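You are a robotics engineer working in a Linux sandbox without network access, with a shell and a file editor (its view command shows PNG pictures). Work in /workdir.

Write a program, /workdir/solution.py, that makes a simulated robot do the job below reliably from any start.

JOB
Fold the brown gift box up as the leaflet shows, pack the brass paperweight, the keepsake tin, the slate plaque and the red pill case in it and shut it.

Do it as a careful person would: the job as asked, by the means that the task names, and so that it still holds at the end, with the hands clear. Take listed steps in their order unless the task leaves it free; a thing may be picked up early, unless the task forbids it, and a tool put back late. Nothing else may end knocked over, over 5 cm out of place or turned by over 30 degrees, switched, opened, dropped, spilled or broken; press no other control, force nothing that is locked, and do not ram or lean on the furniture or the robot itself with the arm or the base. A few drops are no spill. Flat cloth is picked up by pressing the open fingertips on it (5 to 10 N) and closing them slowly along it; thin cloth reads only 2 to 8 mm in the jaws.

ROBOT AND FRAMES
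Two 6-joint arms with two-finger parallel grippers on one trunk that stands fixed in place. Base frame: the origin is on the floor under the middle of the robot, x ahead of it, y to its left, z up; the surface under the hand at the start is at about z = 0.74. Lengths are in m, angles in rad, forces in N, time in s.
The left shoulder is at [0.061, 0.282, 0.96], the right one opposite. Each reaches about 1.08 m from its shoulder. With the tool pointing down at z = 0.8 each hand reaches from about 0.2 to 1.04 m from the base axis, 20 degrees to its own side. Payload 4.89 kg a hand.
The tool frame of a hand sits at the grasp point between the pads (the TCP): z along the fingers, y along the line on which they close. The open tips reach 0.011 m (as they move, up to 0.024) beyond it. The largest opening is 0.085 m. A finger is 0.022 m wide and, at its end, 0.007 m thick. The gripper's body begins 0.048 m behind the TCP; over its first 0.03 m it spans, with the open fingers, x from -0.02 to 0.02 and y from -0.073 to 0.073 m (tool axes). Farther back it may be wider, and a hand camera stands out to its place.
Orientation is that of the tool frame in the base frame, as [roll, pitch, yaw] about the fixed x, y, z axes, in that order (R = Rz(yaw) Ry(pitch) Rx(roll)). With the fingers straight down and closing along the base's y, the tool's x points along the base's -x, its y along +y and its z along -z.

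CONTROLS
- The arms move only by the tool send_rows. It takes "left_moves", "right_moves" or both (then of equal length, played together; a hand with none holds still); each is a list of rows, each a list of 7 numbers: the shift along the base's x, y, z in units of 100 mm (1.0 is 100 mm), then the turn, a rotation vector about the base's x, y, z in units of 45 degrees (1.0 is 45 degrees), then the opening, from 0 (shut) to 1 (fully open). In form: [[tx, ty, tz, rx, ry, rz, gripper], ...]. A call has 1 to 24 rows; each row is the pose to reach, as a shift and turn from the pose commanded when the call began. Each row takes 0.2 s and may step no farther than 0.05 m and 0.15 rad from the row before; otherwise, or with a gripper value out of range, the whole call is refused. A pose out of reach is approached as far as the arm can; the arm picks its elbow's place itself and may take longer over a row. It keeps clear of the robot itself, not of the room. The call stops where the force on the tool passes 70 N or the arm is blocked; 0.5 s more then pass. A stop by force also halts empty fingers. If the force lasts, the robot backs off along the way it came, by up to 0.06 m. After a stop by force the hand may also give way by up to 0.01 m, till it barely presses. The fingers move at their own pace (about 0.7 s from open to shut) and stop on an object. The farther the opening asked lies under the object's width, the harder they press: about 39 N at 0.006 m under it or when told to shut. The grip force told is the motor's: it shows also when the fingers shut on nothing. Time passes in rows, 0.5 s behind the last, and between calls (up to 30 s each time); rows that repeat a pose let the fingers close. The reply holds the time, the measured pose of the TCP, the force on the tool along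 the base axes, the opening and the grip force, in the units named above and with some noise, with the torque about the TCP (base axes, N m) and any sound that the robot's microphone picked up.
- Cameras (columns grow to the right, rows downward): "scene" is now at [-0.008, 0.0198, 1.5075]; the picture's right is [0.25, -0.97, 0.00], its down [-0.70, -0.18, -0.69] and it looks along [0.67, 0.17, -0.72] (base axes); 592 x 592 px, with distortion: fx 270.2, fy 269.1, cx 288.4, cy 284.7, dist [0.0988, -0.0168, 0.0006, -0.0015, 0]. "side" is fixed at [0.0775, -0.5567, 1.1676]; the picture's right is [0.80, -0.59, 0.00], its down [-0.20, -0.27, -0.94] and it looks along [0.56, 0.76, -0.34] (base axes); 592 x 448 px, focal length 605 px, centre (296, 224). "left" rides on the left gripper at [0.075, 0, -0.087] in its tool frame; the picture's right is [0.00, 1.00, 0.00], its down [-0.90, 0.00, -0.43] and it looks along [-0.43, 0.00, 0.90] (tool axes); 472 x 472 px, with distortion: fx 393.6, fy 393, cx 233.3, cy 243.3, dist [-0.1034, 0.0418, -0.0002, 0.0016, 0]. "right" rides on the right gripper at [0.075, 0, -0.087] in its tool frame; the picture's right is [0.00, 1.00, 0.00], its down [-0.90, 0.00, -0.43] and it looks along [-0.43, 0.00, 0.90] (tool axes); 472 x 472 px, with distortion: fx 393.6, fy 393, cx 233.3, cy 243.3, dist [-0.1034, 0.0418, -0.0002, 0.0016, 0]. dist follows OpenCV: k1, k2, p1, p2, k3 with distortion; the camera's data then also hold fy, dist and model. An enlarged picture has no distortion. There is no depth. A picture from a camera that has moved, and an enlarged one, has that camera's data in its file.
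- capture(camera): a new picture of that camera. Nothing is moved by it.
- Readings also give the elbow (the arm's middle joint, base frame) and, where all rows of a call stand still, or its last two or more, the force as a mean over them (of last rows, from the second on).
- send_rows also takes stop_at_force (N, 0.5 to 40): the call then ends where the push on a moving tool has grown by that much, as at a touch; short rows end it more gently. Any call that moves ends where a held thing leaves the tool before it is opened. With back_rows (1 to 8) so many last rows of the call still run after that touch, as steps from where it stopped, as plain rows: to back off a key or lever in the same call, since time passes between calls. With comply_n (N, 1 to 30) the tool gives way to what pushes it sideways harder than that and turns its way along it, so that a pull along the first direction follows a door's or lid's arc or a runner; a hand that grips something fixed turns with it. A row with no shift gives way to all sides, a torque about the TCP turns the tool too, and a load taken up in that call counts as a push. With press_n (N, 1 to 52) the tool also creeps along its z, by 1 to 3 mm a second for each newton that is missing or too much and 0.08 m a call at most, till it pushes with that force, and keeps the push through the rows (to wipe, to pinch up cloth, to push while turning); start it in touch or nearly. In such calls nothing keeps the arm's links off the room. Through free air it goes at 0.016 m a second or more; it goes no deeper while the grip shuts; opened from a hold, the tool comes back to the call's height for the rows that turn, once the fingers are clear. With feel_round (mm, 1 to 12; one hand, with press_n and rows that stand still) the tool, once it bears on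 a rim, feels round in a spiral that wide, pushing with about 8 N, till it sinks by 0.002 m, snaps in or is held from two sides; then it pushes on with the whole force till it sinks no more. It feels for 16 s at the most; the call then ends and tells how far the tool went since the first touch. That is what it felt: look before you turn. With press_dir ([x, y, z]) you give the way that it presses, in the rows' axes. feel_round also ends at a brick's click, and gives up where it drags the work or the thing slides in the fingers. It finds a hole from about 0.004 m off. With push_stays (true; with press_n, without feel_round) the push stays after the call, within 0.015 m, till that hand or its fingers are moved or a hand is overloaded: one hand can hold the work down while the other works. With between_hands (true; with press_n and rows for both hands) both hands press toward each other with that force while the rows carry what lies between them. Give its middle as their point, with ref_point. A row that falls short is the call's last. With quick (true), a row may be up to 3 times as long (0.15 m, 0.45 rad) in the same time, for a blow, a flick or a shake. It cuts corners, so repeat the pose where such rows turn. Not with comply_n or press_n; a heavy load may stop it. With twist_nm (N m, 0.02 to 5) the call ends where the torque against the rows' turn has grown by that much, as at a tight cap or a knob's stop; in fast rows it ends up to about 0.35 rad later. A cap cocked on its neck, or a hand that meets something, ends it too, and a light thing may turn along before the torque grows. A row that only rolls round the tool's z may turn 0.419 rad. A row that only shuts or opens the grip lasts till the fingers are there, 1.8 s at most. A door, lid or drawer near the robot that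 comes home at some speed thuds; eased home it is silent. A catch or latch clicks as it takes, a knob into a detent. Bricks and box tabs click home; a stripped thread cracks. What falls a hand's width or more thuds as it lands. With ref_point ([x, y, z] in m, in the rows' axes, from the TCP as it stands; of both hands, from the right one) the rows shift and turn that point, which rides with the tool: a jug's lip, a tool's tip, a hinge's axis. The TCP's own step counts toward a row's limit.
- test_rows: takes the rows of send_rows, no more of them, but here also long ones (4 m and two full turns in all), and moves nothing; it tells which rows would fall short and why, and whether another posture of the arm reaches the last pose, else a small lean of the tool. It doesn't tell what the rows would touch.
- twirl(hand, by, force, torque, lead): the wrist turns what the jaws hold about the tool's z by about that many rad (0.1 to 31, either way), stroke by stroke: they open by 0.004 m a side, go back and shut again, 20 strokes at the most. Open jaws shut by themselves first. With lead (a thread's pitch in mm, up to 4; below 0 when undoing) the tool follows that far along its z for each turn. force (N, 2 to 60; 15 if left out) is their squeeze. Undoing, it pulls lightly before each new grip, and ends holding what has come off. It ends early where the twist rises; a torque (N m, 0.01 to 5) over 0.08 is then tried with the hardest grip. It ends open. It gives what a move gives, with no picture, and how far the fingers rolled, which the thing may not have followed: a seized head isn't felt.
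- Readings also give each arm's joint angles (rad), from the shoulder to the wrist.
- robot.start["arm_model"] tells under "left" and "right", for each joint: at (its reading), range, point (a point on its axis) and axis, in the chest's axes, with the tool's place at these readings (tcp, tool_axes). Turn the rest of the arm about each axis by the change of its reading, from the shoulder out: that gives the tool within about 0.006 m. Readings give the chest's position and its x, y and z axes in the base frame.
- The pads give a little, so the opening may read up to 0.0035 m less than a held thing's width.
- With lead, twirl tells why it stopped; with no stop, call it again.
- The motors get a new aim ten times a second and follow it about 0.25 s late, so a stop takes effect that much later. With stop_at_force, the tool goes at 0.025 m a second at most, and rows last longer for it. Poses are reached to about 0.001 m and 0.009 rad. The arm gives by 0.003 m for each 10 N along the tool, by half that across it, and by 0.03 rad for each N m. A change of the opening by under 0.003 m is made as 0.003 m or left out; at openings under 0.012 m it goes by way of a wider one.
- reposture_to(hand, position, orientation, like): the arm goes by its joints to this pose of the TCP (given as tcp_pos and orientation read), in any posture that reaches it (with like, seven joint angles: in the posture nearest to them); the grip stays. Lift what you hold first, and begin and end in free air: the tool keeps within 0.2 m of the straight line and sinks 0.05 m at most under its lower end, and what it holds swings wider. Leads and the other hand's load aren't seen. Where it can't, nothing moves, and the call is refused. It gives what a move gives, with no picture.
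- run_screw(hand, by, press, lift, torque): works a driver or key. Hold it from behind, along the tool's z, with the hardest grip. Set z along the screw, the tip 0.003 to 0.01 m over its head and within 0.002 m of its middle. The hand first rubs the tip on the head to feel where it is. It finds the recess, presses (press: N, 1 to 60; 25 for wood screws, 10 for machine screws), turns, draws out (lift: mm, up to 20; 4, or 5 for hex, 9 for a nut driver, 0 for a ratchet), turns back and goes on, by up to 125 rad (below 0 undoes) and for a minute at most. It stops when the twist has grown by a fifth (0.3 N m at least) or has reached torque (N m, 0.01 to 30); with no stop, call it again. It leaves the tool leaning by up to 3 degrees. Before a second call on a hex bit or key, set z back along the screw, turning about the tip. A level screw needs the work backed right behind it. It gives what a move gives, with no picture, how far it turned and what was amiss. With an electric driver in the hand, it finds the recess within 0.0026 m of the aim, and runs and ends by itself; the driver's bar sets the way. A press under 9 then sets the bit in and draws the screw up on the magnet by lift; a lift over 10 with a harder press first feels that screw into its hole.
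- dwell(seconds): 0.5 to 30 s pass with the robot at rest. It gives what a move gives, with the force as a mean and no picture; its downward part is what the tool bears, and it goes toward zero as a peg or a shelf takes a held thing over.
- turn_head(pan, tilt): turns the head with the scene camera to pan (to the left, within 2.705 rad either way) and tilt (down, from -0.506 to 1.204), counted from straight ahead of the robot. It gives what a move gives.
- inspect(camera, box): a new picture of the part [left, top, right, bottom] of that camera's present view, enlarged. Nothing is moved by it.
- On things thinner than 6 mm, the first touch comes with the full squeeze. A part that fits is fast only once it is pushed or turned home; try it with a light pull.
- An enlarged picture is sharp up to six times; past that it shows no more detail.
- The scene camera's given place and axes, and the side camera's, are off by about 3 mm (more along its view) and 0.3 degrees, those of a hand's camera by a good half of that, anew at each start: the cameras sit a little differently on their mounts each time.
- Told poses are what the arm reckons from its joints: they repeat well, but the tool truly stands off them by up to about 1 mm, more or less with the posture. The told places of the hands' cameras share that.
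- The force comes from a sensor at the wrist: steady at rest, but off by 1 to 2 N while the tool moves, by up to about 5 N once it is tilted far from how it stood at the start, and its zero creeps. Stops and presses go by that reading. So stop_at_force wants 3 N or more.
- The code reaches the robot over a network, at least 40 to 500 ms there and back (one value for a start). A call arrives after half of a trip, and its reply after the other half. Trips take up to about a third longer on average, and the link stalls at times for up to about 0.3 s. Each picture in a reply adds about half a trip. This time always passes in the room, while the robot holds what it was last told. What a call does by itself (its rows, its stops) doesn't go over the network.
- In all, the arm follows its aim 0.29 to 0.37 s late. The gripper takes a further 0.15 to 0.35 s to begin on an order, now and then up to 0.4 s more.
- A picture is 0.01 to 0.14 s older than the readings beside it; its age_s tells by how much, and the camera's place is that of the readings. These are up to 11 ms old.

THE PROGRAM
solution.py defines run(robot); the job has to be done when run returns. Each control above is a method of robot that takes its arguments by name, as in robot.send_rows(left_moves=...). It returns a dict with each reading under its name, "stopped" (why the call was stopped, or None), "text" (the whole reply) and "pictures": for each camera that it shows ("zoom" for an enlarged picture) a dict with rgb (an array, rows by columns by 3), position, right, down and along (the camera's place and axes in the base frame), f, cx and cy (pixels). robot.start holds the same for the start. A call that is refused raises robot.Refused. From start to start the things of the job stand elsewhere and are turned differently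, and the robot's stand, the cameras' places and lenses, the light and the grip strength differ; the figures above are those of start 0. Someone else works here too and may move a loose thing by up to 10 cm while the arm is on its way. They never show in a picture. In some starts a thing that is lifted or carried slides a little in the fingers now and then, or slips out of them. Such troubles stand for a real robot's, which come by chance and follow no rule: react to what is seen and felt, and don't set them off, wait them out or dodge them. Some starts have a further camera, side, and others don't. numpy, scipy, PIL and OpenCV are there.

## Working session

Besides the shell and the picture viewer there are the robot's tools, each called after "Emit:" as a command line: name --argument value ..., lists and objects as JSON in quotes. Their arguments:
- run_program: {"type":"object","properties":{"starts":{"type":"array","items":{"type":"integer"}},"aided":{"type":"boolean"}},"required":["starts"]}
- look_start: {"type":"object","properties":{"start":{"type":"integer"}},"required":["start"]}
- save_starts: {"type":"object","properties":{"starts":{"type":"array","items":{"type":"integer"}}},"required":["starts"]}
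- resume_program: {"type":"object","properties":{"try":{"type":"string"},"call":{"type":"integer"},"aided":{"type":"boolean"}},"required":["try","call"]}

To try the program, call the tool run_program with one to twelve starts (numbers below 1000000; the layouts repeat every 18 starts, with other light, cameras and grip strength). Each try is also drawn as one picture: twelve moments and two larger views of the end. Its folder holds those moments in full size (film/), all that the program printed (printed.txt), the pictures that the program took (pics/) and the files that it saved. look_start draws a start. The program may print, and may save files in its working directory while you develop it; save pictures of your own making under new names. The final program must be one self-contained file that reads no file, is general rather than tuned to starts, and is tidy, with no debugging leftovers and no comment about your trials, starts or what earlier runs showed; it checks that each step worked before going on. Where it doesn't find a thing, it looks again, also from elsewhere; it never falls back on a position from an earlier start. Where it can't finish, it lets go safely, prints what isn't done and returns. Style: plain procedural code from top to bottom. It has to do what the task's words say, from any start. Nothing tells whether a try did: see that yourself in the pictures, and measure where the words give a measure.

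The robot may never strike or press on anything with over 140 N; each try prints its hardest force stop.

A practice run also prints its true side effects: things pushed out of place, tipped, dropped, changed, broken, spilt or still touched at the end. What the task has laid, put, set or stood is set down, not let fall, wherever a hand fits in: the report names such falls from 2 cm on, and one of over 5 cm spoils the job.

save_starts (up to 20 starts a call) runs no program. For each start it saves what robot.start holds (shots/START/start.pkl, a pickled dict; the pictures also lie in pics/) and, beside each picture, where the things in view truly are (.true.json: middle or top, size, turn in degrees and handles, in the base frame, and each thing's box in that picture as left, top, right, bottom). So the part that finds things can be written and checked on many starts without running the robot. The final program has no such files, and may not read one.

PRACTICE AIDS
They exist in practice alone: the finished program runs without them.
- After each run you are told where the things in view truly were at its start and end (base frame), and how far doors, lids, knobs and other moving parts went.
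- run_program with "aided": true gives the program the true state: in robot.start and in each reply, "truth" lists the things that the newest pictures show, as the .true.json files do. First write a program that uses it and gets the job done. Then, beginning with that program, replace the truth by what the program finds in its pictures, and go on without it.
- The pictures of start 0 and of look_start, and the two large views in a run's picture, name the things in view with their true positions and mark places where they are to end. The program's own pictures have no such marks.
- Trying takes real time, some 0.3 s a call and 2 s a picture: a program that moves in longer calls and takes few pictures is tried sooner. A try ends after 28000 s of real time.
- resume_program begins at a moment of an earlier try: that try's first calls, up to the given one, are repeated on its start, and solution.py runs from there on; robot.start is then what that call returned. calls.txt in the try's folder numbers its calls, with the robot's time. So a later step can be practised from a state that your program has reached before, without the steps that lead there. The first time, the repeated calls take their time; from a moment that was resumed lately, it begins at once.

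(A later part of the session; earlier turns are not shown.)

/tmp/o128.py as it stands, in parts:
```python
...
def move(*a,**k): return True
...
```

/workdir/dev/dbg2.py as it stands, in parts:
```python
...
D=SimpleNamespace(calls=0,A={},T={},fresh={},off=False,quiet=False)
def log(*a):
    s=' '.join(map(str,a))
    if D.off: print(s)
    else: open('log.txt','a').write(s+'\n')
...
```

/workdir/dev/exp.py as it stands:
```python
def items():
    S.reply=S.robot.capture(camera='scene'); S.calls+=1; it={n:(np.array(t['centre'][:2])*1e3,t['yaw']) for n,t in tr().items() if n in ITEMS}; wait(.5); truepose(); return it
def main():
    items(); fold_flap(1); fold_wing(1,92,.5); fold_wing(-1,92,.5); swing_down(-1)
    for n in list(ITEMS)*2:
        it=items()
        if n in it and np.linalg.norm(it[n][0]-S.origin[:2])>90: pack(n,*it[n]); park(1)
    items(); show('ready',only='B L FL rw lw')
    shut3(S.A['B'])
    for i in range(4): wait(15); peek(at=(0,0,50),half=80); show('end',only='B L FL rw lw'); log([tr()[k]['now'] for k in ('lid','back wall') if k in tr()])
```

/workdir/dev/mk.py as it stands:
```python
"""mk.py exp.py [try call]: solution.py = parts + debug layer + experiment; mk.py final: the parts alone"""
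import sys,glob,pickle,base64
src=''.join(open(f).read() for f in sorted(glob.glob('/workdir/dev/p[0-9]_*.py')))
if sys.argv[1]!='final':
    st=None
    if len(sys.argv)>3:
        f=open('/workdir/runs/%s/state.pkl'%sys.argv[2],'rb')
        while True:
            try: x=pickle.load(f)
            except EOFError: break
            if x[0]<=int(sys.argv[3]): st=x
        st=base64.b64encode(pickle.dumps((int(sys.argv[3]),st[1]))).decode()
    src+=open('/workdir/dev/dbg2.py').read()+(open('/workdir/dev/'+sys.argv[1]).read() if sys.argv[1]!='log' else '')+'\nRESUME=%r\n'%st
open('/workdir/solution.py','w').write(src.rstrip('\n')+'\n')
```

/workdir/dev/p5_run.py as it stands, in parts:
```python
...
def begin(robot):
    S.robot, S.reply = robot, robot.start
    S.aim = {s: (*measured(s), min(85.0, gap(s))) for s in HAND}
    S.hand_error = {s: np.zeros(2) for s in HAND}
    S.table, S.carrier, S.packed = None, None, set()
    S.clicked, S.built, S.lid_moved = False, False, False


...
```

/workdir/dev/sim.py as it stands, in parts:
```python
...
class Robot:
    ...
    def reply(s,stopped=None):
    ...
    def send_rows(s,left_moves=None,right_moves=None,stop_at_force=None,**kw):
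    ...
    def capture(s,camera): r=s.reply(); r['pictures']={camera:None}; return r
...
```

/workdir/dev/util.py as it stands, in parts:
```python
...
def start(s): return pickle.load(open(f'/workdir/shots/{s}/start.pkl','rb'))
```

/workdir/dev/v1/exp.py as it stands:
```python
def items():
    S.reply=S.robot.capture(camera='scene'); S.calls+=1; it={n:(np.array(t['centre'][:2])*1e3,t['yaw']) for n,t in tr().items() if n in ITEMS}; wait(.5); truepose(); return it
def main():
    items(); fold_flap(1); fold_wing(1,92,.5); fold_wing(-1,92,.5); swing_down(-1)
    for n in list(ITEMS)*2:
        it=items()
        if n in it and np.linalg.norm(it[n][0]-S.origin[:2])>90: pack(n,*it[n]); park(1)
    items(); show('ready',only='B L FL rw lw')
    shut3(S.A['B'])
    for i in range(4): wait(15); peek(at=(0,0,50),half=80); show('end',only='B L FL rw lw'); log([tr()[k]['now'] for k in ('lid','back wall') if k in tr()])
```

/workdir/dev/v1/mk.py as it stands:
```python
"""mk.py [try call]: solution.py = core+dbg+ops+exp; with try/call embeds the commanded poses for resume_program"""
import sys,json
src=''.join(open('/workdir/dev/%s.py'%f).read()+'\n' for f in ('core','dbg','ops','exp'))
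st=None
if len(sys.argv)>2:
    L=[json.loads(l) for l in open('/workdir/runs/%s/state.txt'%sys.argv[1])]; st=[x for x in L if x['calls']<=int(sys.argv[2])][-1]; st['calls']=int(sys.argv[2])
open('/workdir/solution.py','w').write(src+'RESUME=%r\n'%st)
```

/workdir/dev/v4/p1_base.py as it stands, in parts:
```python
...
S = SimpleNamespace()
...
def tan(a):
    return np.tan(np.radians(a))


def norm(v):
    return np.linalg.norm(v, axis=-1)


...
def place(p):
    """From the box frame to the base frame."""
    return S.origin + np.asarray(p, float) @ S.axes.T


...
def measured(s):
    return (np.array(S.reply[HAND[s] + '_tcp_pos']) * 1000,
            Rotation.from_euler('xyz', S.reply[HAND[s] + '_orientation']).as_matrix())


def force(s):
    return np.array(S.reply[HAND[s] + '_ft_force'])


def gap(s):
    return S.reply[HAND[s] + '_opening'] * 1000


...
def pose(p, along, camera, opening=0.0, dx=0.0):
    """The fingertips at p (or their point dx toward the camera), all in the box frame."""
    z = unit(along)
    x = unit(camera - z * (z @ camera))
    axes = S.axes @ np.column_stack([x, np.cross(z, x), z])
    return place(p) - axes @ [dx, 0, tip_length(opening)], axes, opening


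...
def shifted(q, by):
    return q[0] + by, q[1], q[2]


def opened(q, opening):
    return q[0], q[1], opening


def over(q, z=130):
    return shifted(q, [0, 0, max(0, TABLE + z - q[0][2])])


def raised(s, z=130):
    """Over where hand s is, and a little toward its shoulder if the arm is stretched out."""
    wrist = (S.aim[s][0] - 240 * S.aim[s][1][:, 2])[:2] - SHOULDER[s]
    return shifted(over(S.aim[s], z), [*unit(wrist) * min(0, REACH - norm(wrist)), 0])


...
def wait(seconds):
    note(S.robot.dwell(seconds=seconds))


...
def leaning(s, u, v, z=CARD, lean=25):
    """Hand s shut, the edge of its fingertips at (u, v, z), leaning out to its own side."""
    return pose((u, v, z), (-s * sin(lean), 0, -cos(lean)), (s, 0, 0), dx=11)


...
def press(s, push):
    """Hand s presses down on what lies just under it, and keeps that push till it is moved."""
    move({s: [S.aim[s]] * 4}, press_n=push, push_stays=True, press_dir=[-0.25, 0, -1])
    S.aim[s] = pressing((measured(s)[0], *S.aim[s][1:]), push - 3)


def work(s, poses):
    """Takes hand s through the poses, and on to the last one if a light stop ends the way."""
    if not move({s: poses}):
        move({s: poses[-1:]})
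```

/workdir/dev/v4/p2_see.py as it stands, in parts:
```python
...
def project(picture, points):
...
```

View /workdir/runs/054_start128/film.png

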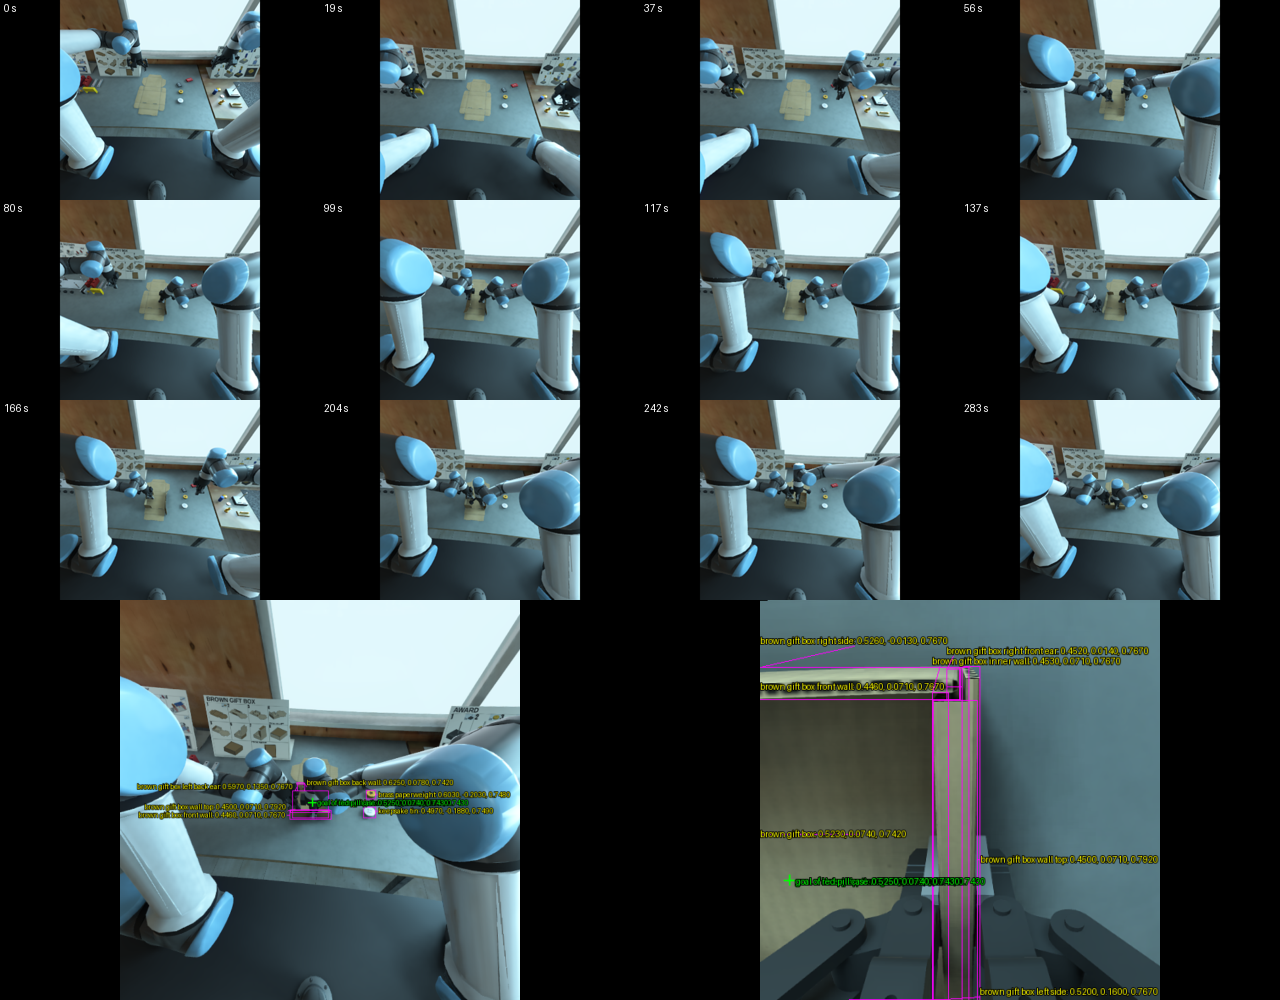

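```bash
cd /workdir; cat > dev/e26.py <<'E'

def run(robot):
    begin(robot)
    def tell(t):
        log(t,'meas',(measured(-1)[0]-S.origin)@S.axes,'F',force(-1)@S.axes,'gap',gap(-1),S.reply['left_finger_force'],'R',(measured(1)[0]-S.origin)@S.axes,force(1)@S.axes)
    def look():
        S.robot.capture(camera='left')
        p=project(S.robot.start['pictures']['side'] if 'side' in S.robot.start['pictures'] else S.robot.capture(camera='side')['pictures']['side'],place([[-55,-72,55]]))[0]
        S.robot.inspect(camera='side',box=[int(p[0]-45),int(p[1]-45),int(p[0]+45),int(p[1]+45)])
        p=project(S.lens,place([[-55,-72,55]]))[0]
        S.robot.inspect(camera='scene',box=[int(p[0]-35),int(p[1]-35),int(p[0]+35),int(p[1]+35)])
    tell('start'); look()
    for i in range(10):
        S.reply=S.robot.send_rows(left_moves=[[0.01,0,0.04,0,0,0,0]]); tell(i)
        if i==5: look()
        if S.reply['stopped']: break
E
python3 dev/mk.py e26.py 053_start128 128
```

```text
(no output)
```

Emit:
resume_program --try "053_start128" --call 128 --aided true

```text
start 128: the program ran to its end; ended at 294 s after 18 calls; force stops 0; side effects: gift box front is still touched; gift box inner is still touched; picture: runs/055_start128/film.png
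truly, at the start (base frame, m): brown gift box middle [0.534, 0.082, 0.741], turned -95.0 degrees; brass paperweight middle [0.603, -0.203, 0.748], turned 76.0 degrees; brown gift box inside top [0.536, 0.082, 0.743], turned -95.0 degrees; keepsake tin middle [0.497, -0.188, 0.749], turned -98.0 degrees; slate plaque middle [0.695, -0.197, 0.748], turned -159.0 degrees; red pill case middle [0.77, -0.308, 0.748], turned -66.0 degrees; brown gift box left back ear middle [0.644, 0.186, 0.741], turned to 0.0 degrees (shut 90.0, open 0.0); brown gift box left side middle [0.543, 0.194, 0.741], turned to -0.0 degrees (shut 90.0, open 0.0); blue column middle [0.598, -0.51, 0.767], turned -90.0 degrees; brown gift box back wall middle [0.636, 0.074, 0.741], turned to -0.0 degrees (shut 90.0, open 0.0); brown gift box left lid wing middle [0.744, 0.167, 0.741], turned to 0.0 degrees (shut 90.0, open 0.0); brown gift box lid middle [0.733, 0.066, 0.741], turned to 0.0 degrees (shut 90.0, open 0.0); brown gift box left front ear middle [0.441, 0.202, 0.741], turned to -0.0 degrees (shut 90.0, open 0.0); gold star middle [0.488, -0.53, 0.77], turned -90.0 degrees; wide foot ring middle [0.648, -0.565, 0.747], turned -90.0 degrees; brown gift box front wall middle [0.432, 0.091, 0.741], turned to -0.0 degrees (shut 90.0, open 0.0)
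truly, at the end (base frame, m): brown gift box middle [0.524, 0.073, 0.742], turned -89.0 degrees; brass paperweight middle [0.603, -0.203, 0.748], turned 76.0 degrees; brown gift box inside top [0.525, 0.073, 0.743], turned -89.0 degrees; keepsake tin middle [0.497, -0.188, 0.749], turned -98.0 degrees; slate plaque middle [0.695, -0.197, 0.748], turned -159.0 degrees; red pill case middle [0.77, -0.308, 0.748], turned -66.0 degrees; brown gift box front wall middle [0.447, 0.071, 0.767], turned to 89.6 degrees (shut 90.0, open 0.0); brown gift box inner wall middle [0.453, 0.071, 0.767], turned to 85.7 degrees (shut 90.0, open 0.0); brown gift box wall top middle [0.45, 0.071, 0.792], turned to 94.9 degrees (shut 90.0, open 0.0); brown gift box right front ear middle [0.451, 0.014, 0.767], turned to 89.6 degrees (shut 90.0, open 0.0); brown gift box left front ear middle [0.449, 0.129, 0.767], turned to 89.6 degrees (shut 90.0, open 0.0); brown gift box right side middle [0.526, -0.014, 0.767], turned to 89.8 degrees (shut 90.0, open 0.0); brown gift box left side middle [0.522, 0.159, 0.767], turned to 89.8 degrees (shut 90.0, open 0.0); brown gift box right back ear middle [0.601, 0.016, 0.767], turned to 84.6 degrees (shut 90.0, open 0.0); brown gift box left back ear middle [0.598, 0.133, 0.767], turned to 84.2 degrees (shut 90.0, open 0.0); brown gift box back wall middle [0.626, 0.075, 0.742], turned to -0.0 degrees (shut 90.0, open 0.0)
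truly, parts that move: brown gift box left back ear turns from 90 (shut) to 0 (open) degrees: 0 at the start, 0 to 84.3 on the way, 84.2 at the end; brown gift box left side turns from 90 (shut) to 0 (open) degrees: -0 at the start, -0 to 89.8 on the way, 89.8 at the end; brown gift box back wall turns from 90 (shut) to 0 (open) degrees: -0 at the start, -0.8 to -0 on the way, -0 at the end; brown gift box left lid wing turns from 90 (shut) to 0 (open) degrees: 0 at the start, 0 to 0 on the way, 0 at the end; brown gift box lid turns from 90 (shut) to 0 (open) degrees: 0 at the start, 0 to 0 on the way, 0 at the end; brown gift box left front ear turns from 90 (shut) to 0 (open) degrees: -0 at the start, -0 to 89.6 on the way, 89.6 at the end; brown gift box front wall turns from 90 (shut) to 0 (open) degrees: -0 at the start, -0 to 89.6 on the way, 89.6 at the end; brown gift box inner wall turns from 90 (shut) to 0 (open) degrees: 85.5 at the start, 85.5 to 85.7 on the way, 85.7 at the end
```

```bash
cd /workdir; cat runs/055_start128/log.txt | cut -c1-200; ls runs/055_start128/pics | grep png | tail -8; python3 - <<'E'
import cv2,numpy as np,glob
fs=sorted(f for f in glob.glob('/workdir/runs/055_start128/pics/*.png') if '/000_' not in f)[-6:]
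ims=[cv2.resize(cv2.imread(f),(480,480)) for f in fs]
cv2.imwrite('/tmp/a.png',np.vstack([np.hstack(ims[:3]),np.hstack(ims[3:])]))
E
```

```text
start meas [-54.  -69.6  76.3] F [ 1.   6.4 50.1] gap 0.0 28.5 R [ 19.3 -74.4  30.8] [-0.  -2.6  0.6]
#133 t284 run:12 F=90 T=95 I=86 RS=90 LS=90 rf=90 lf=90 rb=85 lb=84 @524,73,-88 
0 meas [-54.9 -66.6  75.6] F [-1.1  0.2  0.2] gap 0.0 28.9 R [ 18.5 -74.8  30.9] [ 0.2 -0.4  1.1]
#134 t285 run:12 
1 meas [-55.1 -65.3  80. ] F [-0.5  0.1  0.2] gap 0.0 28.6 R [ 18.5 -74.9  30.9] [-0.3 -0.5  0.1]
#135 t286 run:12 
2 meas [-55.3 -64.5  84. ] F [-0.7  0.4  0.3] gap 0.0 29.0 R [ 18.5 -74.9  31. ] [-0.2 -0.4  0. ]
#136 t288 run:12 
3 meas [-55.3 -63.4  88. ] F [0.3 0.5 0.1] gap 0.0 29.2 R [ 18.4 -74.9  30.9] [-0.5 -0.4  0.1]
#137 t288 run:12 
4 meas [-55.3 -62.5  92.1] F [-0.1  0.1  0.1] gap 0.0 29.0 R [ 18.5 -74.9  30.9] [-0.2 -0.3  0. ]
#138 t289 run:12 
5 meas [-55.5 -61.5  96.4] F [-0.6  0.   0.2] gap 0.0 29.1 R [ 18.5 -74.9  30.9] [-0.2 -0.3  0. ]
#143 t291 run:12 
6 meas [-55.5 -60.4  99.9] F [-0.3  0.3  0.4] gap 0.0 28.3 R [ 18.5 -74.9  30.9] [-0.1 -0.9  0.5]
#144 t292 run:12 
7 meas [-55.  -59.1 103.8] F [-0.8  0.   0.2] gap 0.0 29.0 R [ 18.5 -74.9  31. ] [-0.3 -0.2  0.3]
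#145 t293 run:12 
8 meas [-55.  -58.2 107.9] F [-0.7  0.3  0.4] gap 0.0 28.5 R [ 18.5 -74.9  31. ] [-0.5 -0.7  0. ]
#146 t294 run:12 
9 meas [-55.1 -57.2 112.2] F [-0.2  0.3  0.3] gap 0.0 28.7 R [ 18.5 -74.9  31. ] [-0.1 -0.4  0.1]
162_left.png
163_side.png
164_zoom.png
165_zoom.png
172_left.png
173_side.png
174_zoom.png
175_zoom.png
```

View /tmp/a.png

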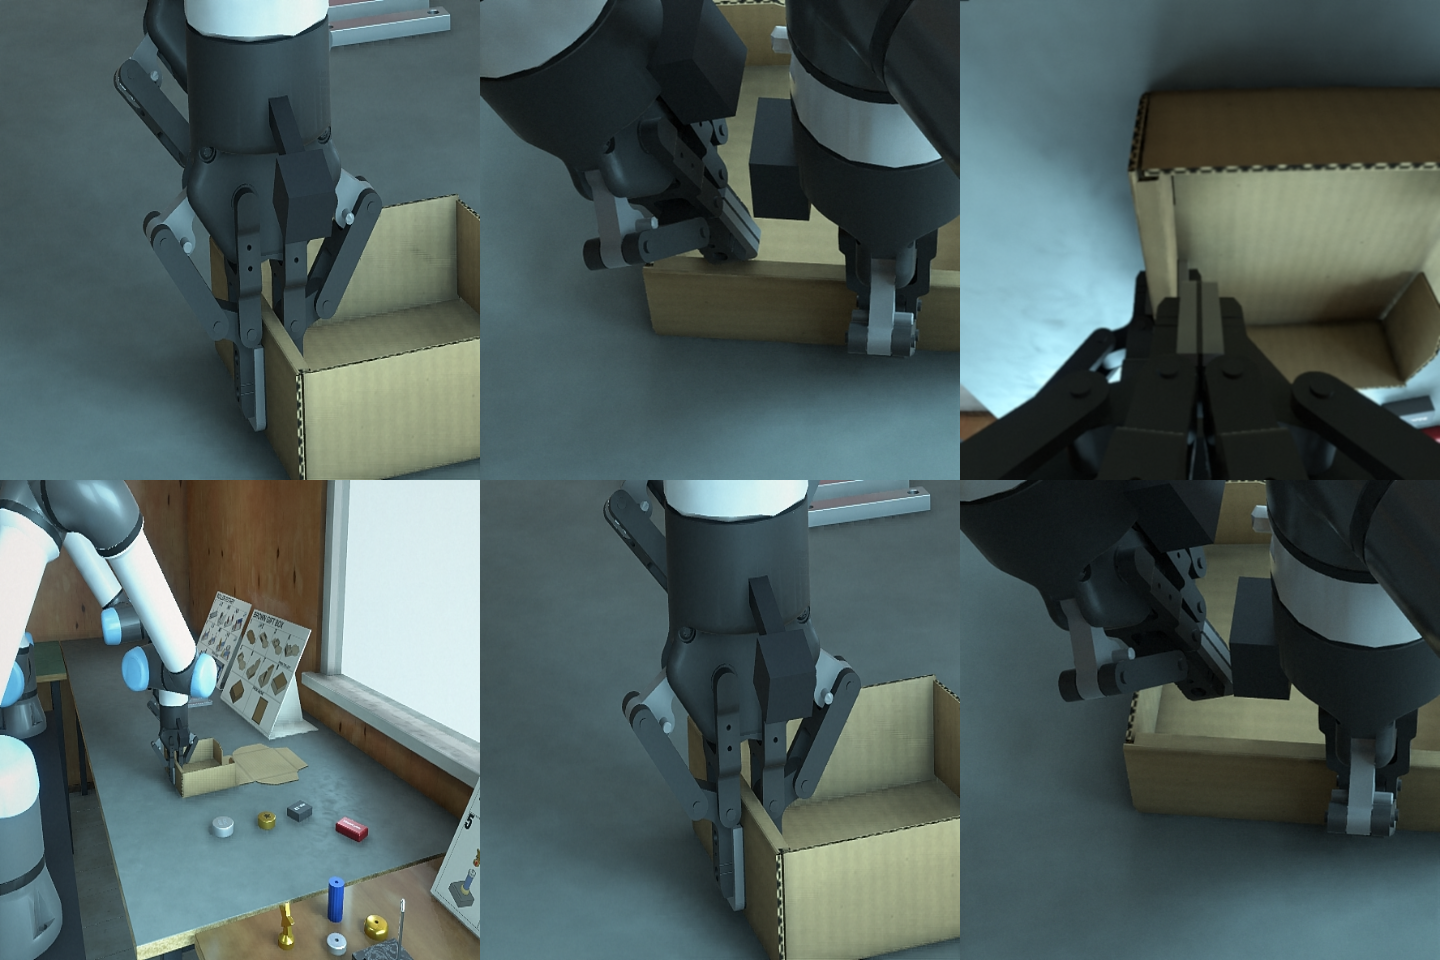

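```bash
cd /workdir; cat > dev/e26.py <<'E'

def run(robot):
    begin(robot)
    def tell(t):
        log(t,'meas',(measured(-1)[0]-S.origin)@S.axes,'F',force(-1)@S.axes,'R',(measured(1)[0]-S.origin)@S.axes,force(1)@S.axes,S.reply['stopped'])
    def look():
        p=project(S.lens,place([[-35,-72,110]]))[0]
        S.robot.inspect(camera='scene',box=[int(p[0]-45),int(p[1]-45),int(p[0]+45),int(p[1]+45)])
    S.reply=S.robot.send_rows(left_moves=[[0,0,0.2,0,0,0,0]]); tell('up')
    for i in range(14):
        S.reply=S.robot.send_rows(left_moves=[[0,0,0.05,0,0,0,0]]); tell(i)
        if S.reply['stopped'] or norm(force(-1))>8: break
    look(); S.robot.capture(camera='left')
E
python3 dev/mk.py e26.py 053_start128 128
```

```text
(no output)
```

Emit:
resume_program --try "053_start128" --call 128

```text
start 128: the program ran to its end; ended at 298 s after 17 calls; force stops 1, the hardest at 113 N; side effects: gift box front is still touched; gift box inner is still touched; picture: runs/056_start128/film.png
truly, at the start (base frame, m): brown gift box middle [0.534, 0.082, 0.741], turned -95.0 degrees; brass paperweight middle [0.603, -0.203, 0.748], turned 76.0 degrees; brown gift box inside top [0.536, 0.082, 0.743], turned -95.0 degrees; keepsake tin middle [0.497, -0.188, 0.749], turned -98.0 degrees; slate plaque middle [0.695, -0.197, 0.748], turned -159.0 degrees; red pill case middle [0.77, -0.308, 0.748], turned -66.0 degrees; brown gift box left back ear middle [0.644, 0.186, 0.741], turned to 0.0 degrees (shut 90.0, open 0.0); brown gift box left side middle [0.543, 0.194, 0.741], turned to -0.0 degrees (shut 90.0, open 0.0); blue column middle [0.598, -0.51, 0.767], turned -90.0 degrees; brown gift box back wall middle [0.636, 0.074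, 0.741], turned to -0.0 degrees (shut 90.0, open 0.0); brown gift box left lid wing middle [0.744, 0.167, 0.741], turned to 0.0 degrees (shut 90.0, open 0.0); brown gift box lid middle [0.733, 0.066, 0.741], turned to 0.0 degrees (shut 90.0, open 0.0); brown gift box left front ear middle [0.441, 0.202, 0.741], turned to -0.0 degrees (shut 90.0, open 0.0); gold star middle [0.488, -0.53, 0.77], turned -90.0 degrees; wide foot ring middle [0.648, -0.565, 0.747], turned -90.0 degrees; brown gift box front wall middle [0.432, 0.091, 0.741], turned to -0.0 degrees (shut 90.0, open 0.0)
truly, at the end (base frame, m): brown gift box middle [0.523, 0.073, 0.742], turned -89.0 degrees; brass paperweight middle [0.603, -0.203, 0.748], turned 76.0 degrees; brown gift box inside top [0.525, 0.073, 0.743], turned -89.0 degrees; keepsake tin middle [0.497, -0.188, 0.749], turned -98.0 degrees; slate plaque middle [0.695, -0.197, 0.748], turned -159.0 degrees; red pill case middle [0.77, -0.308, 0.748], turned -66.0 degrees; brown gift box front wall middle [0.447, 0.071, 0.767], turned to 89.6 degrees (shut 90.0, open 0.0); brown gift box inner wall middle [0.453, 0.071, 0.767], turned to 85.7 degrees (shut 90.0, open 0.0); brown gift box wall top middle [0.45, 0.071, 0.792], turned to 94.9 degrees (shut 90.0, open 0.0); brown gift box right front ear middle [0.451, 0.014, 0.767], turned to 89.6 degrees (shut 90.0, open 0.0); brown gift box left front ear middle [0.449, 0.128, 0.767], turned to 89.6 degrees (shut 90.0, open 0.0); brown gift box right side middle [0.525, -0.014, 0.767], turned to 89.8 degrees (shut 90.0, open 0.0); brown gift box left side middle [0.522, 0.159, 0.767], turned to 89.8 degrees (shut 90.0, open 0.0); brown gift box right back ear middle [0.601, 0.016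, 0.767], turned to 84.6 degrees (shut 90.0, open 0.0); brown gift box left back ear middle [0.598, 0.133, 0.767], turned to 84.2 degrees (shut 90.0, open 0.0); brown gift box back wall middle [0.626, 0.075, 0.742], turned to -0.0 degrees (shut 90.0, open 0.0)
truly, parts that move: brown gift box left back ear turns from 90 (shut) to 0 (open) degrees: 0 at the start, 0 to 84.3 on the way, 84.2 at the end; brown gift box left side turns from 90 (shut) to 0 (open) degrees: -0 at the start, -0 to 89.8 on the way, 89.8 at the end; brown gift box back wall turns from 90 (shut) to 0 (open) degrees: -0 at the start, -0.2 to -0 on the way, -0 at the end; brown gift box left lid wing turns from 90 (shut) to 0 (open) degrees: 0 at the start, 0 to 0 on the way, 0 at the end; brown gift box lid turns from 90 (shut) to 0 (open) degrees: 0 at the start, 0 to 0 on the way, 0 at the end; brown gift box left front ear turns from 90 (shut) to 0 (open) degrees: -0 at the start, -0 to 89.6 on the way, 89.6 at the end; brown gift box front wall turns from 90 (shut) to 0 (open) degrees: -0 at the start, -0 to 89.6 on the way, 89.6 at the end; brown gift box inner wall turns from 90 (shut) to 0 (open) degrees: 85.5 at the start, 85.5 to 85.7 on the way, 85.7 at the end
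```

```bash
cd /workdir; grep -v "^#" runs/056_start128/log.txt | cut -c1-200; python3 - <<'E'
import cv2,numpy as np,glob
fs=sorted(f for f in glob.glob('/workdir/runs/056_start128/pics/*.png') if '/000_' not in f)[-2:]
ims=[cv2.resize(cv2.imread(f),(560,560)) for f in fs]
cv2.imwrite('/tmp/a.png',np.hstack(ims))
E
```

```text
up meas [-55.5 -67.6  72.5] F [-2.2  1.4  2.9] R [ 18.5 -75.1  30.9] [-0.  -1.7  0.3] stopped in row 1 (left hand): the force on the tool passed its limit at 113 N (the readings are from after the sto
0 meas [-55.1 -67.2  77.3] F [-0.6  0.2  0.1] R [ 18.6 -75.   31. ] [-0.2 -0.3  0. ] None
1 meas [-55.1 -67.4  82.2] F [-1.   0.   0.1] R [ 18.6 -75.1  31. ] [-0.4 -0.5  0. ] None
2 meas [-55.  -67.6  87. ] F [-0.7  0.8  0. ] R [ 18.6 -75.1  30.9] [-0.1 -0.7  0.1] None
3 meas [-55.1 -67.4  92.1] F [ 0.   0.5 -0.1] R [ 18.6 -75.1  31. ] [-0.  -0.3  0. ] None
4 meas [-55.2 -67.5  97. ] F [-0.3  0.4 -0.1] R [ 18.6 -75.1  30.9] [-0.1 -0.3 -0.1] None
5 meas [-54.9 -68.5 102.1] F [-0.7  0.6  0. ] R [ 18.6 -75.1  30.9] [-0.  -0.4  0.2] None
6 meas [-55.1 -68.5 107.1] F [-0.8  0.7 -0.1] R [ 18.6 -75.1  30.9] [-0.  -0.5  0. ] None
7 meas [-54.9 -68.5 112.3] F [-0.9  0.1  0.4] R [ 18.6 -75.1  31. ] [-0.4 -0.3 -0.1] None
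8 meas [-54.8 -68.7 117.4] F [-0.8  0.6  0.6] R [ 18.6 -75.1  31. ] [-0.2 -0.1  0.1] None
9 meas [-54.9 -68.6 122.4] F [-0.4  0.4  0.1] R [ 18.6 -75.1  30.9] [-0.1 -0.4  0. ] None
10 meas [-55.  -68.6 127.8] F [ 0.5  0.5 -0.3] R [ 18.6 -75.1  31. ] [-0.2 -0.3  0.1] None
11 meas [-54.7 -68.  132.5] F [-1.   0.5  0.3] R [ 18.6 -75.1  31. ] [-0.1 -0.5 -0.2] None
12 meas [-54.9 -68.3 137.6] F [-0.1  0.1  0.7] R [ 18.6 -75.1  30.9] [-0.1 -0.4  0. ] None
13 meas [-54.8 -68.3 142.7] F [-0.5  0.1  0.3] R [ 18.6 -75.1  30.9] [-0.1 -0.2  0. ] None
```

View /tmp/a.png

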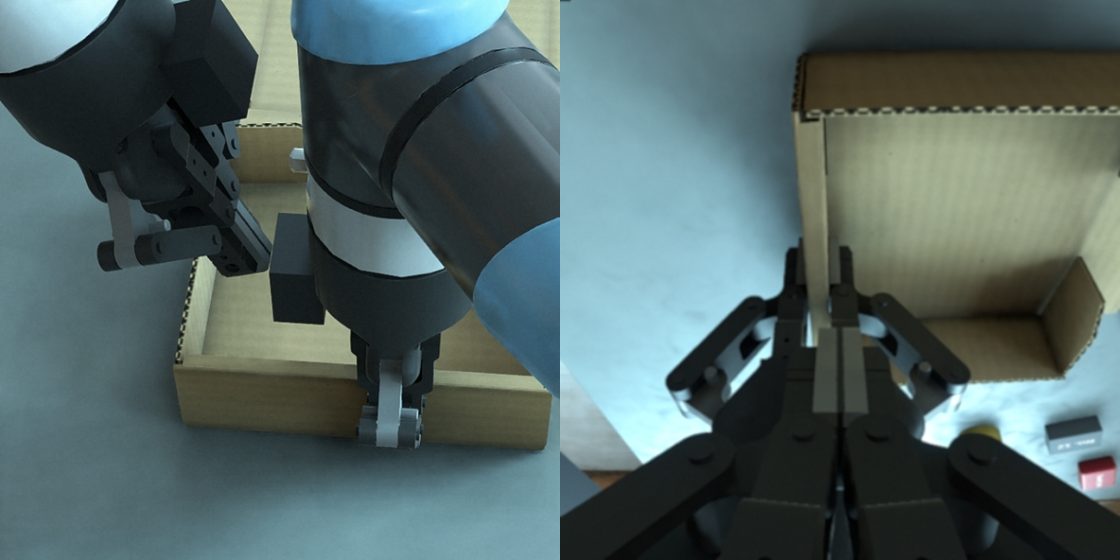

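```bash
cd /workdir; python3 - <<'E'
import cv2,numpy as np
a=cv2.imread('runs/055_start128/pics/162_left.png'); b=cv2.imread('runs/055_start128/pics/165_zoom.png')
print(a.shape,b.shape)
a=cv2.resize(np.clip(a[170:400,120:350]*1.6,0,255).astype(np.uint8),(690,690),interpolation=cv2.INTER_CUBIC)
h=b.shape[0]; b=cv2.resize(np.clip(b[int(h*.3):int(h*.75),int(h*.25):int(h*.7)]*1.8,0,255).astype(np.uint8),(690,690),interpolation=cv2.INTER_CUBIC)
cv2.imwrite('/tmp/a.png',np.hstack([a,b]))
E
grep -h -A6 "press_tabs:3" runs/053_start1[234]*/log.txt runs/047*/log.txt runs/048*/log.txt | cut -c1-130
```

```text
(472, 472, 3) (592, 592, 3)
#182 t395 press_tabs:3 I=120 R-1,-0,3 
#183 t396 press:2 L-3,2,41 R1,1,2 
#184 t398 press_tabs:6 T=95 I=85 RS=90 LS=90 @512,63,-88 L-3,5,51 heard: click, click 
#185 t402 press_tabs:7 L-3,4,52 
#186 t403 press_tabs:8 L-2,5,51 R-1,-3,0 
#187 t404 press_tabs:9 L-2,5,51 R-1,-4,0 
#188 t406 press_tabs:12 
--
#123 t273 press_tabs:3 R-1,-1,4 
#124 t275 press:2 T=60 I=120 L2,4,35 R-0,0,3 
#125 t276 press_tabs:6 T=95 I=86 RS=90 LS=90 L1,6,51 heard: click, click 
#126 t280 press_tabs:7 L1,6,51 
#127 t281 press_tabs:8 L0,6,51 R1,-2,1 
#128 t282 press_tabs:9 L1,6,50 R-0,-3,1 
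#129 t283 press_tabs:12 @523,74,-88 L-3,2,2 R1,-2,1 !!stopped in row 2 (left hand): the force on the tool passed its limit at 105 
--
#162 t398 press_tabs:3 I=120 L1,-2,15 R1,2,2 
#163 t400 press:2 T=68 I=112 L2,1,50 R-0,3,0 
#164 t402 press_tabs:6 T=94 I=86 RS=90 LS=90 L2,4,51 heard: click, click 
#165 t406 press_tabs:7 L2,4,51 
#166 t407 press_tabs:8 L2,4,51 
#167 t409 press_tabs:9 L2,5,51 
#168 t410 press_tabs:12 
--
#119 t293 press_tabs:3 I=120 R0,-1,4 
#120 t294 press:2 T=60 RS=88 LS=88 @524,72,-89 L4,1,40 R1,1,2 
#121 t296 press_tabs:6 T=95 I=85 L-1,3,53 heard: click, click 
#122 t300 press_tabs:7 L-1,3,52 
#123 t301 press_tabs:8 L-0,3,52 
#124 t302 press_tabs:9 L-0,3,52 
#125 t304 press_tabs:12 
--
#180 t403 press_tabs:3 F=90 T=59 I=120 RS=88 LS=88 rf=90 lb=84 @515,73,-89 L0,-2,17 R0,1,4 
#181 t404 press:2 L-2,2,52 R-0,1,3 
#182 t406 press_tabs:6 T=93 I=88 L1,5,52 heard: click, click 
#183 t410 w:1 T=95 I=85 RS=90 LS=90 L1,4,52 
#184 t411 press_tabs:8 L1,5,52 R-2,-3,1 
#185 t412 w:1 L2,5,51 R-3,-3,-0 
#186 t414 press_tabs:12 
```

View /tmp/a.png

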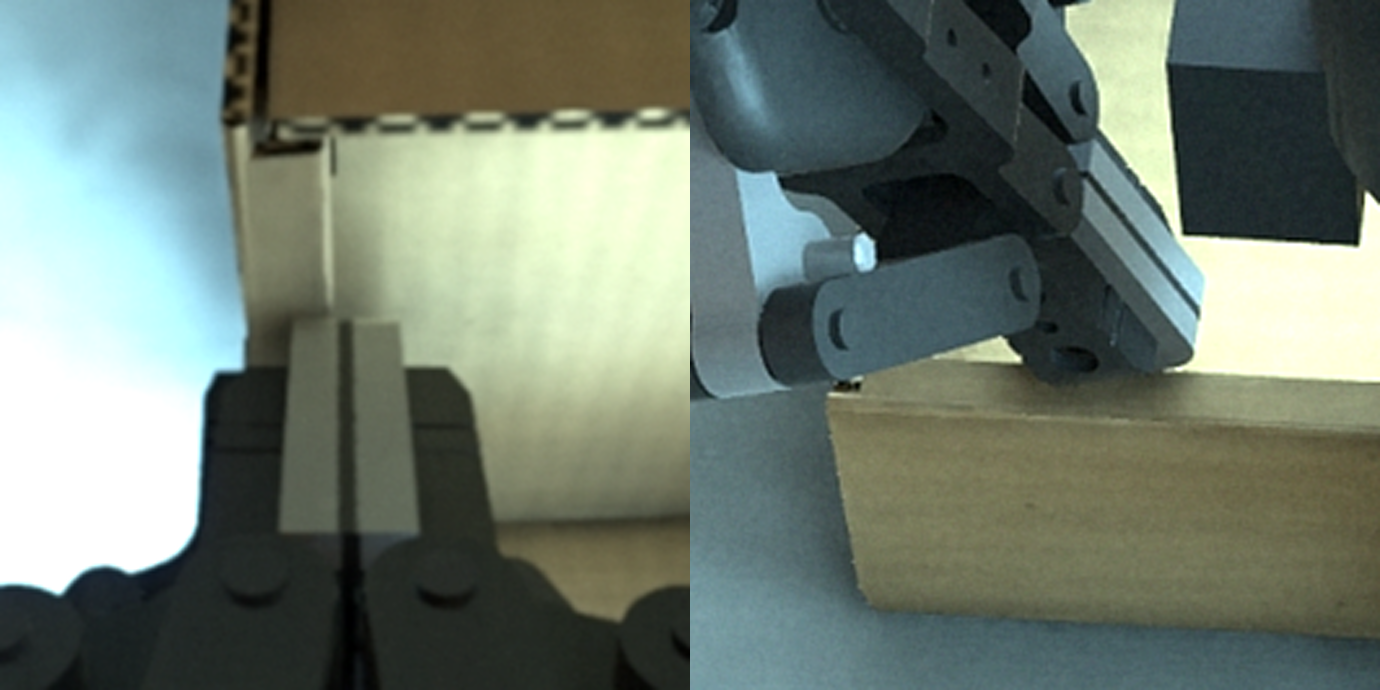

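```bash
cd /workdir; cat > dev/e26.py <<'E'

def run(robot):
    begin(robot)
    def tell(t):
        log(t,'meas',(measured(-1)[0]-S.origin)@S.axes,'F',force(-1)@S.axes,'R',(measured(1)[0]-S.origin)@S.axes,force(1)@S.axes,S.reply['stopped'])
    top = leaning(-1, -55, -68.5, 57, 22)
    S.aim[-1]=(measured(-1)[0],top[1],0)
    press(-1, 12); tell('eased')
    move({-1: [shifted(top, [0, 0, 10]), over(top, 130)]}); tell('up')
E
python3 dev/mk.py e26.py 053_start128 128
```

```text
(no output)
```

Emit:
resume_program --try "053_start128" --call 128

```text
start 128: the program crashed; ended at 283 s after 1 calls; force stops 1, the hardest at 127 N; side effects: gift box front is still touched; gift box inner is still touched; gift box roll is still touched; picture: runs/057_start128/film.png
truly, at the start (base frame, m): brown gift box middle [0.534, 0.082, 0.741], turned -95.0 degrees; brass paperweight middle [0.603, -0.203, 0.748], turned 76.0 degrees; brown gift box inside top [0.536, 0.082, 0.743], turned -95.0 degrees; keepsake tin middle [0.497, -0.188, 0.749], turned -98.0 degrees; slate plaque middle [0.695, -0.197, 0.748], turned -159.0 degrees; red pill case middle [0.77, -0.308, 0.748], turned -66.0 degrees; brown gift box left back ear middle [0.644, 0.186, 0.741], turned to 0.0 degrees (shut 90.0, open 0.0); brown gift box left side middle [0.543, 0.194, 0.741], turned to -0.0 degrees (shut 90.0, open 0.0); blue column middle [0.598, -0.51, 0.767], turned -90.0 degrees; brown gift box back wall middle [0.636, 0.074, 0.741], turned to -0.0 degrees (shut 90.0, open 0.0); brown gift box left lid wing middle [0.744, 0.167, 0.741], turned to 0.0 degrees (shut 90.0, open 0.0); brown gift box lid middle [0.733, 0.066, 0.741], turned to 0.0 degrees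 (shut 90.0, open 0.0); brown gift box left front ear middle [0.441, 0.202, 0.741], turned to -0.0 degrees (shut 90.0, open 0.0); gold star middle [0.488, -0.53, 0.77], turned -90.0 degrees; wide foot ring middle [0.648, -0.565, 0.747], turned -90.0 degrees; brown gift box front wall middle [0.432, 0.091, 0.741], turned to -0.0 degrees (shut 90.0, open 0.0)
truly, at the end (base frame, m): brown gift box middle [0.523, 0.074, 0.742], turned -88.0 degrees; brass paperweight middle [0.603, -0.203, 0.748], turned 76.0 degrees; brown gift box inside top [0.525, 0.074, 0.743], turned -88.0 degrees; keepsake tin middle [0.497, -0.188, 0.749], turned -98.0 degrees; slate plaque middle [0.695, -0.197, 0.748], turned -159.0 degrees; red pill case middle [0.77, -0.308, 0.748], turned -66.0 degrees; brown gift box front wall middle [0.446, 0.071, 0.767], turned to 89.5 degrees (shut 90.0, open 0.0); brown gift box inner wall middle [0.453, 0.071, 0.767], turned to 85.6 degrees (shut 90.0, open 0.0); brown gift box wall top middle [0.45, 0.071, 0.792], turned to 94.9 degrees (shut 90.0, open 0.0); brown gift box right front ear middle [0.452, 0.014, 0.767], turned to 89.6 degrees (shut 90.0, open 0.0); brown gift box left front ear middle [0.448, 0.129, 0.767], turned to 89.6 degrees (shut 90.0, open 0.0); brown gift box left side middle [0.52, 0.16, 0.767], turned to 89.8 degrees (shut 90.0, open 0.0); brown gift box right side middle [0.526, -0.013, 0.767], turned to 89.8 degrees (shut 90.0, open 0.0); brown gift box left back ear middle [0.597, 0.135, 0.767], turned to 84.2 degrees (shut 90.0, open 0.0); brown gift box right back ear middle [0.601, 0.018, 0.767], turned to 84.6 degrees (shut 90.0, open 0.0); brown gift box back wall middle [0.625, 0.077, 0.742], turned to -0.2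 degrees (shut 90.0, open 0.0)
truly, parts that move: brown gift box left back ear turns from 90 (shut) to 0 (open) degrees: 0 at the start, 0 to 84.3 on the way, 84.2 at the end; brown gift box left side turns from 90 (shut) to 0 (open) degrees: -0 at the start, -0 to 89.8 on the way, 89.8 at the end; brown gift box back wall turns from 90 (shut) to 0 (open) degrees: -0 at the start, -0.2 to -0 on the way, -0.2 at the end; brown gift box left lid wing turns from 90 (shut) to 0 (open) degrees: 0 at the start, 0 to 0 on the way, 0 at the end; brown gift box lid turns from 90 (shut) to 0 (open) degrees: 0 at the start, 0 to 0 on the way, 0 at the end; brown gift box left front ear turns from 90 (shut) to 0 (open) degrees: -0 at the start, -0 to 89.6 on the way, 89.6 at the end; brown gift box front wall turns from 90 (shut) to 0 (open) degrees: -0 at the start, -0 to 89.5 on the way, 89.5 at the end; brown gift box inner wall turns from 90 (shut) to 0 (open) degrees: 85.5 at the start, 85.5 to 85.6 on the way, 85.6 at the end
Traceback (most recent call last):
  File "solution.py", line 1297, in run
    press(-1, 12); tell('eased')
    ~~~~~^^^^^^^^
  File "solution.py", line 258, in press
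    move({s: [S.aim[s]] * 4}, press_n=push, push_stays=True, press_dir=[-0.25, 0, -1])
    ~~~~^^^^^^^^^^^^^^^^^^^^^^^^^^^^^^^^^^^^^^^^^^^^^^^^^^^^^^^^^^^^^^^^^^^^^^^^^^^^^^
  File "solution.py", line 225, in move
    raise RuntimeError(stopped or 'a pose was out of reach')
RuntimeError: stopped in row 2 (left hand): the force on the tool passed its limit at 127 N (the readings are from after the stop); the commanded pose is now the measured one
```

```bash
cd /workdir; cat runs/057_start128/log.txt | cut -c1-200
```

```text
#129 t283 press:2 L-2,3,2 !!stopped in row 2 (left hand): the force on the tool passed its limit at 127 N (the reading 
```

```bash
cd /workdir; cat > dev/e26.py <<'E'

def run(robot):
    begin(robot)
    def tell(t):
        p,ax=measured(-1); c=(p+ax@[11,0,24.5]-S.origin)@S.axes
        log(t,'corner',c,'z',np.degrees(ax[:,2]@S.axes),'F',force(-1)@S.axes,'R',(measured(1)[0]-S.origin)@S.axes,force(1)@S.axes,'T',D.fresh.get('wall top',{}).get('now'),'click',S.clicked,S.reply['stopped'])
    S.aim[-1]=(*measured(-1),0)
    top = pose((-55,V,57),(tan(22),-tan(TILT),-1),(-1,0,0),dx=11)
    move({-1: [raised(-1, 110), over(top, 110), shifted(top, [1, 0, 6])]}); tell('over')
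    press(-1, 52); tell('press'); S.robot.capture(camera='left')
    work(1, [opened(S.aim[1], 16)]); tell('open'); S.robot.capture(camera='left')
    for i in range(4): wait(0.7); tell(i)
    S.robot.capture(camera='left')
    work(1, [opened(S.aim[1], 0)]); tell('shut'); S.robot.capture(camera='left')
    for i in range(6): wait(0.7); tell(i)
    S.robot.capture(camera='left')
V,TILT=-68.5,0
E
python3 dev/mk.py e26.py 053_start128 122
```

```text
(no output)
```

Emit:
resume_program --try "053_start128" --call 122 --aided true

```text
start 128: the program ran to its end; ended at 291 s after 19 calls; force stops 0; side effects: gift box front is still touched; gift box roll is still touched; gift box inner is still touched; picture: runs/058_start128/film.png
truly, at the start (base frame, m): brown gift box middle [0.534, 0.082, 0.741], turned -95.0 degrees; brass paperweight middle [0.603, -0.203, 0.748], turned 76.0 degrees; brown gift box inside top [0.536, 0.082, 0.743], turned -95.0 degrees; keepsake tin middle [0.497, -0.188, 0.749], turned -98.0 degrees; slate plaque middle [0.695, -0.197, 0.748], turned -159.0 degrees; red pill case middle [0.77, -0.308, 0.748], turned -66.0 degrees; brown gift box left back ear middle [0.644, 0.186, 0.741], turned to 0.0 degrees (shut 90.0, open 0.0); brown gift box left side middle [0.543, 0.194, 0.741], turned to -0.0 degrees (shut 90.0, open 0.0); blue column middle [0.598, -0.51, 0.767], turned -90.0 degrees; brown gift box back wall middle [0.636, 0.074, 0.741], turned to -0.0 degrees (shut 90.0, open 0.0); brown gift box left lid wing middle [0.744, 0.167, 0.741], turned to 0.0 degrees (shut 90.0, open 0.0); brown gift box lid middle [0.733, 0.066, 0.741], turned to 0.0 degrees (shut 90.0, open 0.0); brown gift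 box left front ear middle [0.441, 0.202, 0.741], turned to -0.0 degrees (shut 90.0, open 0.0); gold star middle [0.488, -0.53, 0.77], turned -90.0 degrees; wide foot ring middle [0.648, -0.565, 0.747], turned -90.0 degrees; brown gift box front wall middle [0.432, 0.091, 0.741], turned to -0.0 degrees (shut 90.0, open 0.0)
truly, at the end (base frame, m): brown gift box middle [0.524, 0.072, 0.742], turned -89.0 degrees; brass paperweight middle [0.603, -0.203, 0.748], turned 76.0 degrees; brown gift box inside top [0.526, 0.072, 0.743], turned -89.0 degrees; keepsake tin middle [0.497, -0.188, 0.749], turned -98.0 degrees; slate plaque middle [0.695, -0.197, 0.748], turned -159.0 degrees; red pill case middle [0.77, -0.308, 0.748], turned -66.0 degrees; brown gift box front wall middle [0.448, 0.071, 0.767], turned to 89.6 degrees (shut 90.0, open 0.0); brown gift box inner wall middle [0.454, 0.071, 0.767], turned to 85.6 degrees (shut 90.0, open 0.0); brown gift box wall top middle [0.451, 0.071, 0.792], turned to 95.0 degrees (shut 90.0, open 0.0); brown gift box right front ear middle [0.452, 0.013, 0.767], turned to 89.6 degrees (shut 90.0, open 0.0); brown gift box left front ear middle [0.45, 0.128, 0.767], turned to 89.6 degrees (shut 90.0, open 0.0); brown gift box left side middle [0.523, 0.158, 0.767], turned to 89.8 degrees (shut 90.0, open 0.0); brown gift box right side middle [0.525, -0.015, 0.767], turned to 89.8 degrees (shut 90.0, open 0.0); brown gift box left back ear middle [0.6, 0.131, 0.767], turned to 84.3 degrees (shut 90.0, open 0.0); brown gift box right back ear middle [0.601, 0.014, 0.767], turned to 84.6 degrees (shut 90.0, open 0.0); brown gift box back wall middle [0.627, 0.073, 0.742], turned to -0.1 degrees (shut 90.0, open 0.0)
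truly, parts that move: brown gift box left back ear turns from 90 (shut) to 0 (open) degrees: 0 at the start, -24.8 to 144.2 on the way, 84.3 at the end; brown gift box left side turns from 90 (shut) to 0 (open) degrees: -0 at the start, -0 to 145.1 on the way, 89.8 at the end; brown gift box back wall turns from 90 (shut) to 0 (open) degrees: -0 at the start, -0.2 to -0 on the way, -0.1 at the end; brown gift box left lid wing turns from 90 (shut) to 0 (open) degrees: 0 at the start, 0 to 0 on the way, 0 at the end; brown gift box lid turns from 90 (shut) to 0 (open) degrees: 0 at the start, 0 to 0 on the way, -0 at the end; brown gift box left front ear turns from 90 (shut) to 0 (open) degrees: -0 at the start, -24.8 to 147.4 on the way, 89.6 at the end; brown gift box front wall turns from 90 (shut) to 0 (open) degrees: -0 at the start, -0 to 90.5 on the way, 89.6 at the end; brown gift box right back ear turns from 90 (shut) to 0 (open) degrees: 0 at the start, -28.9 to 144.6 on the way, 84.6 at the end
```

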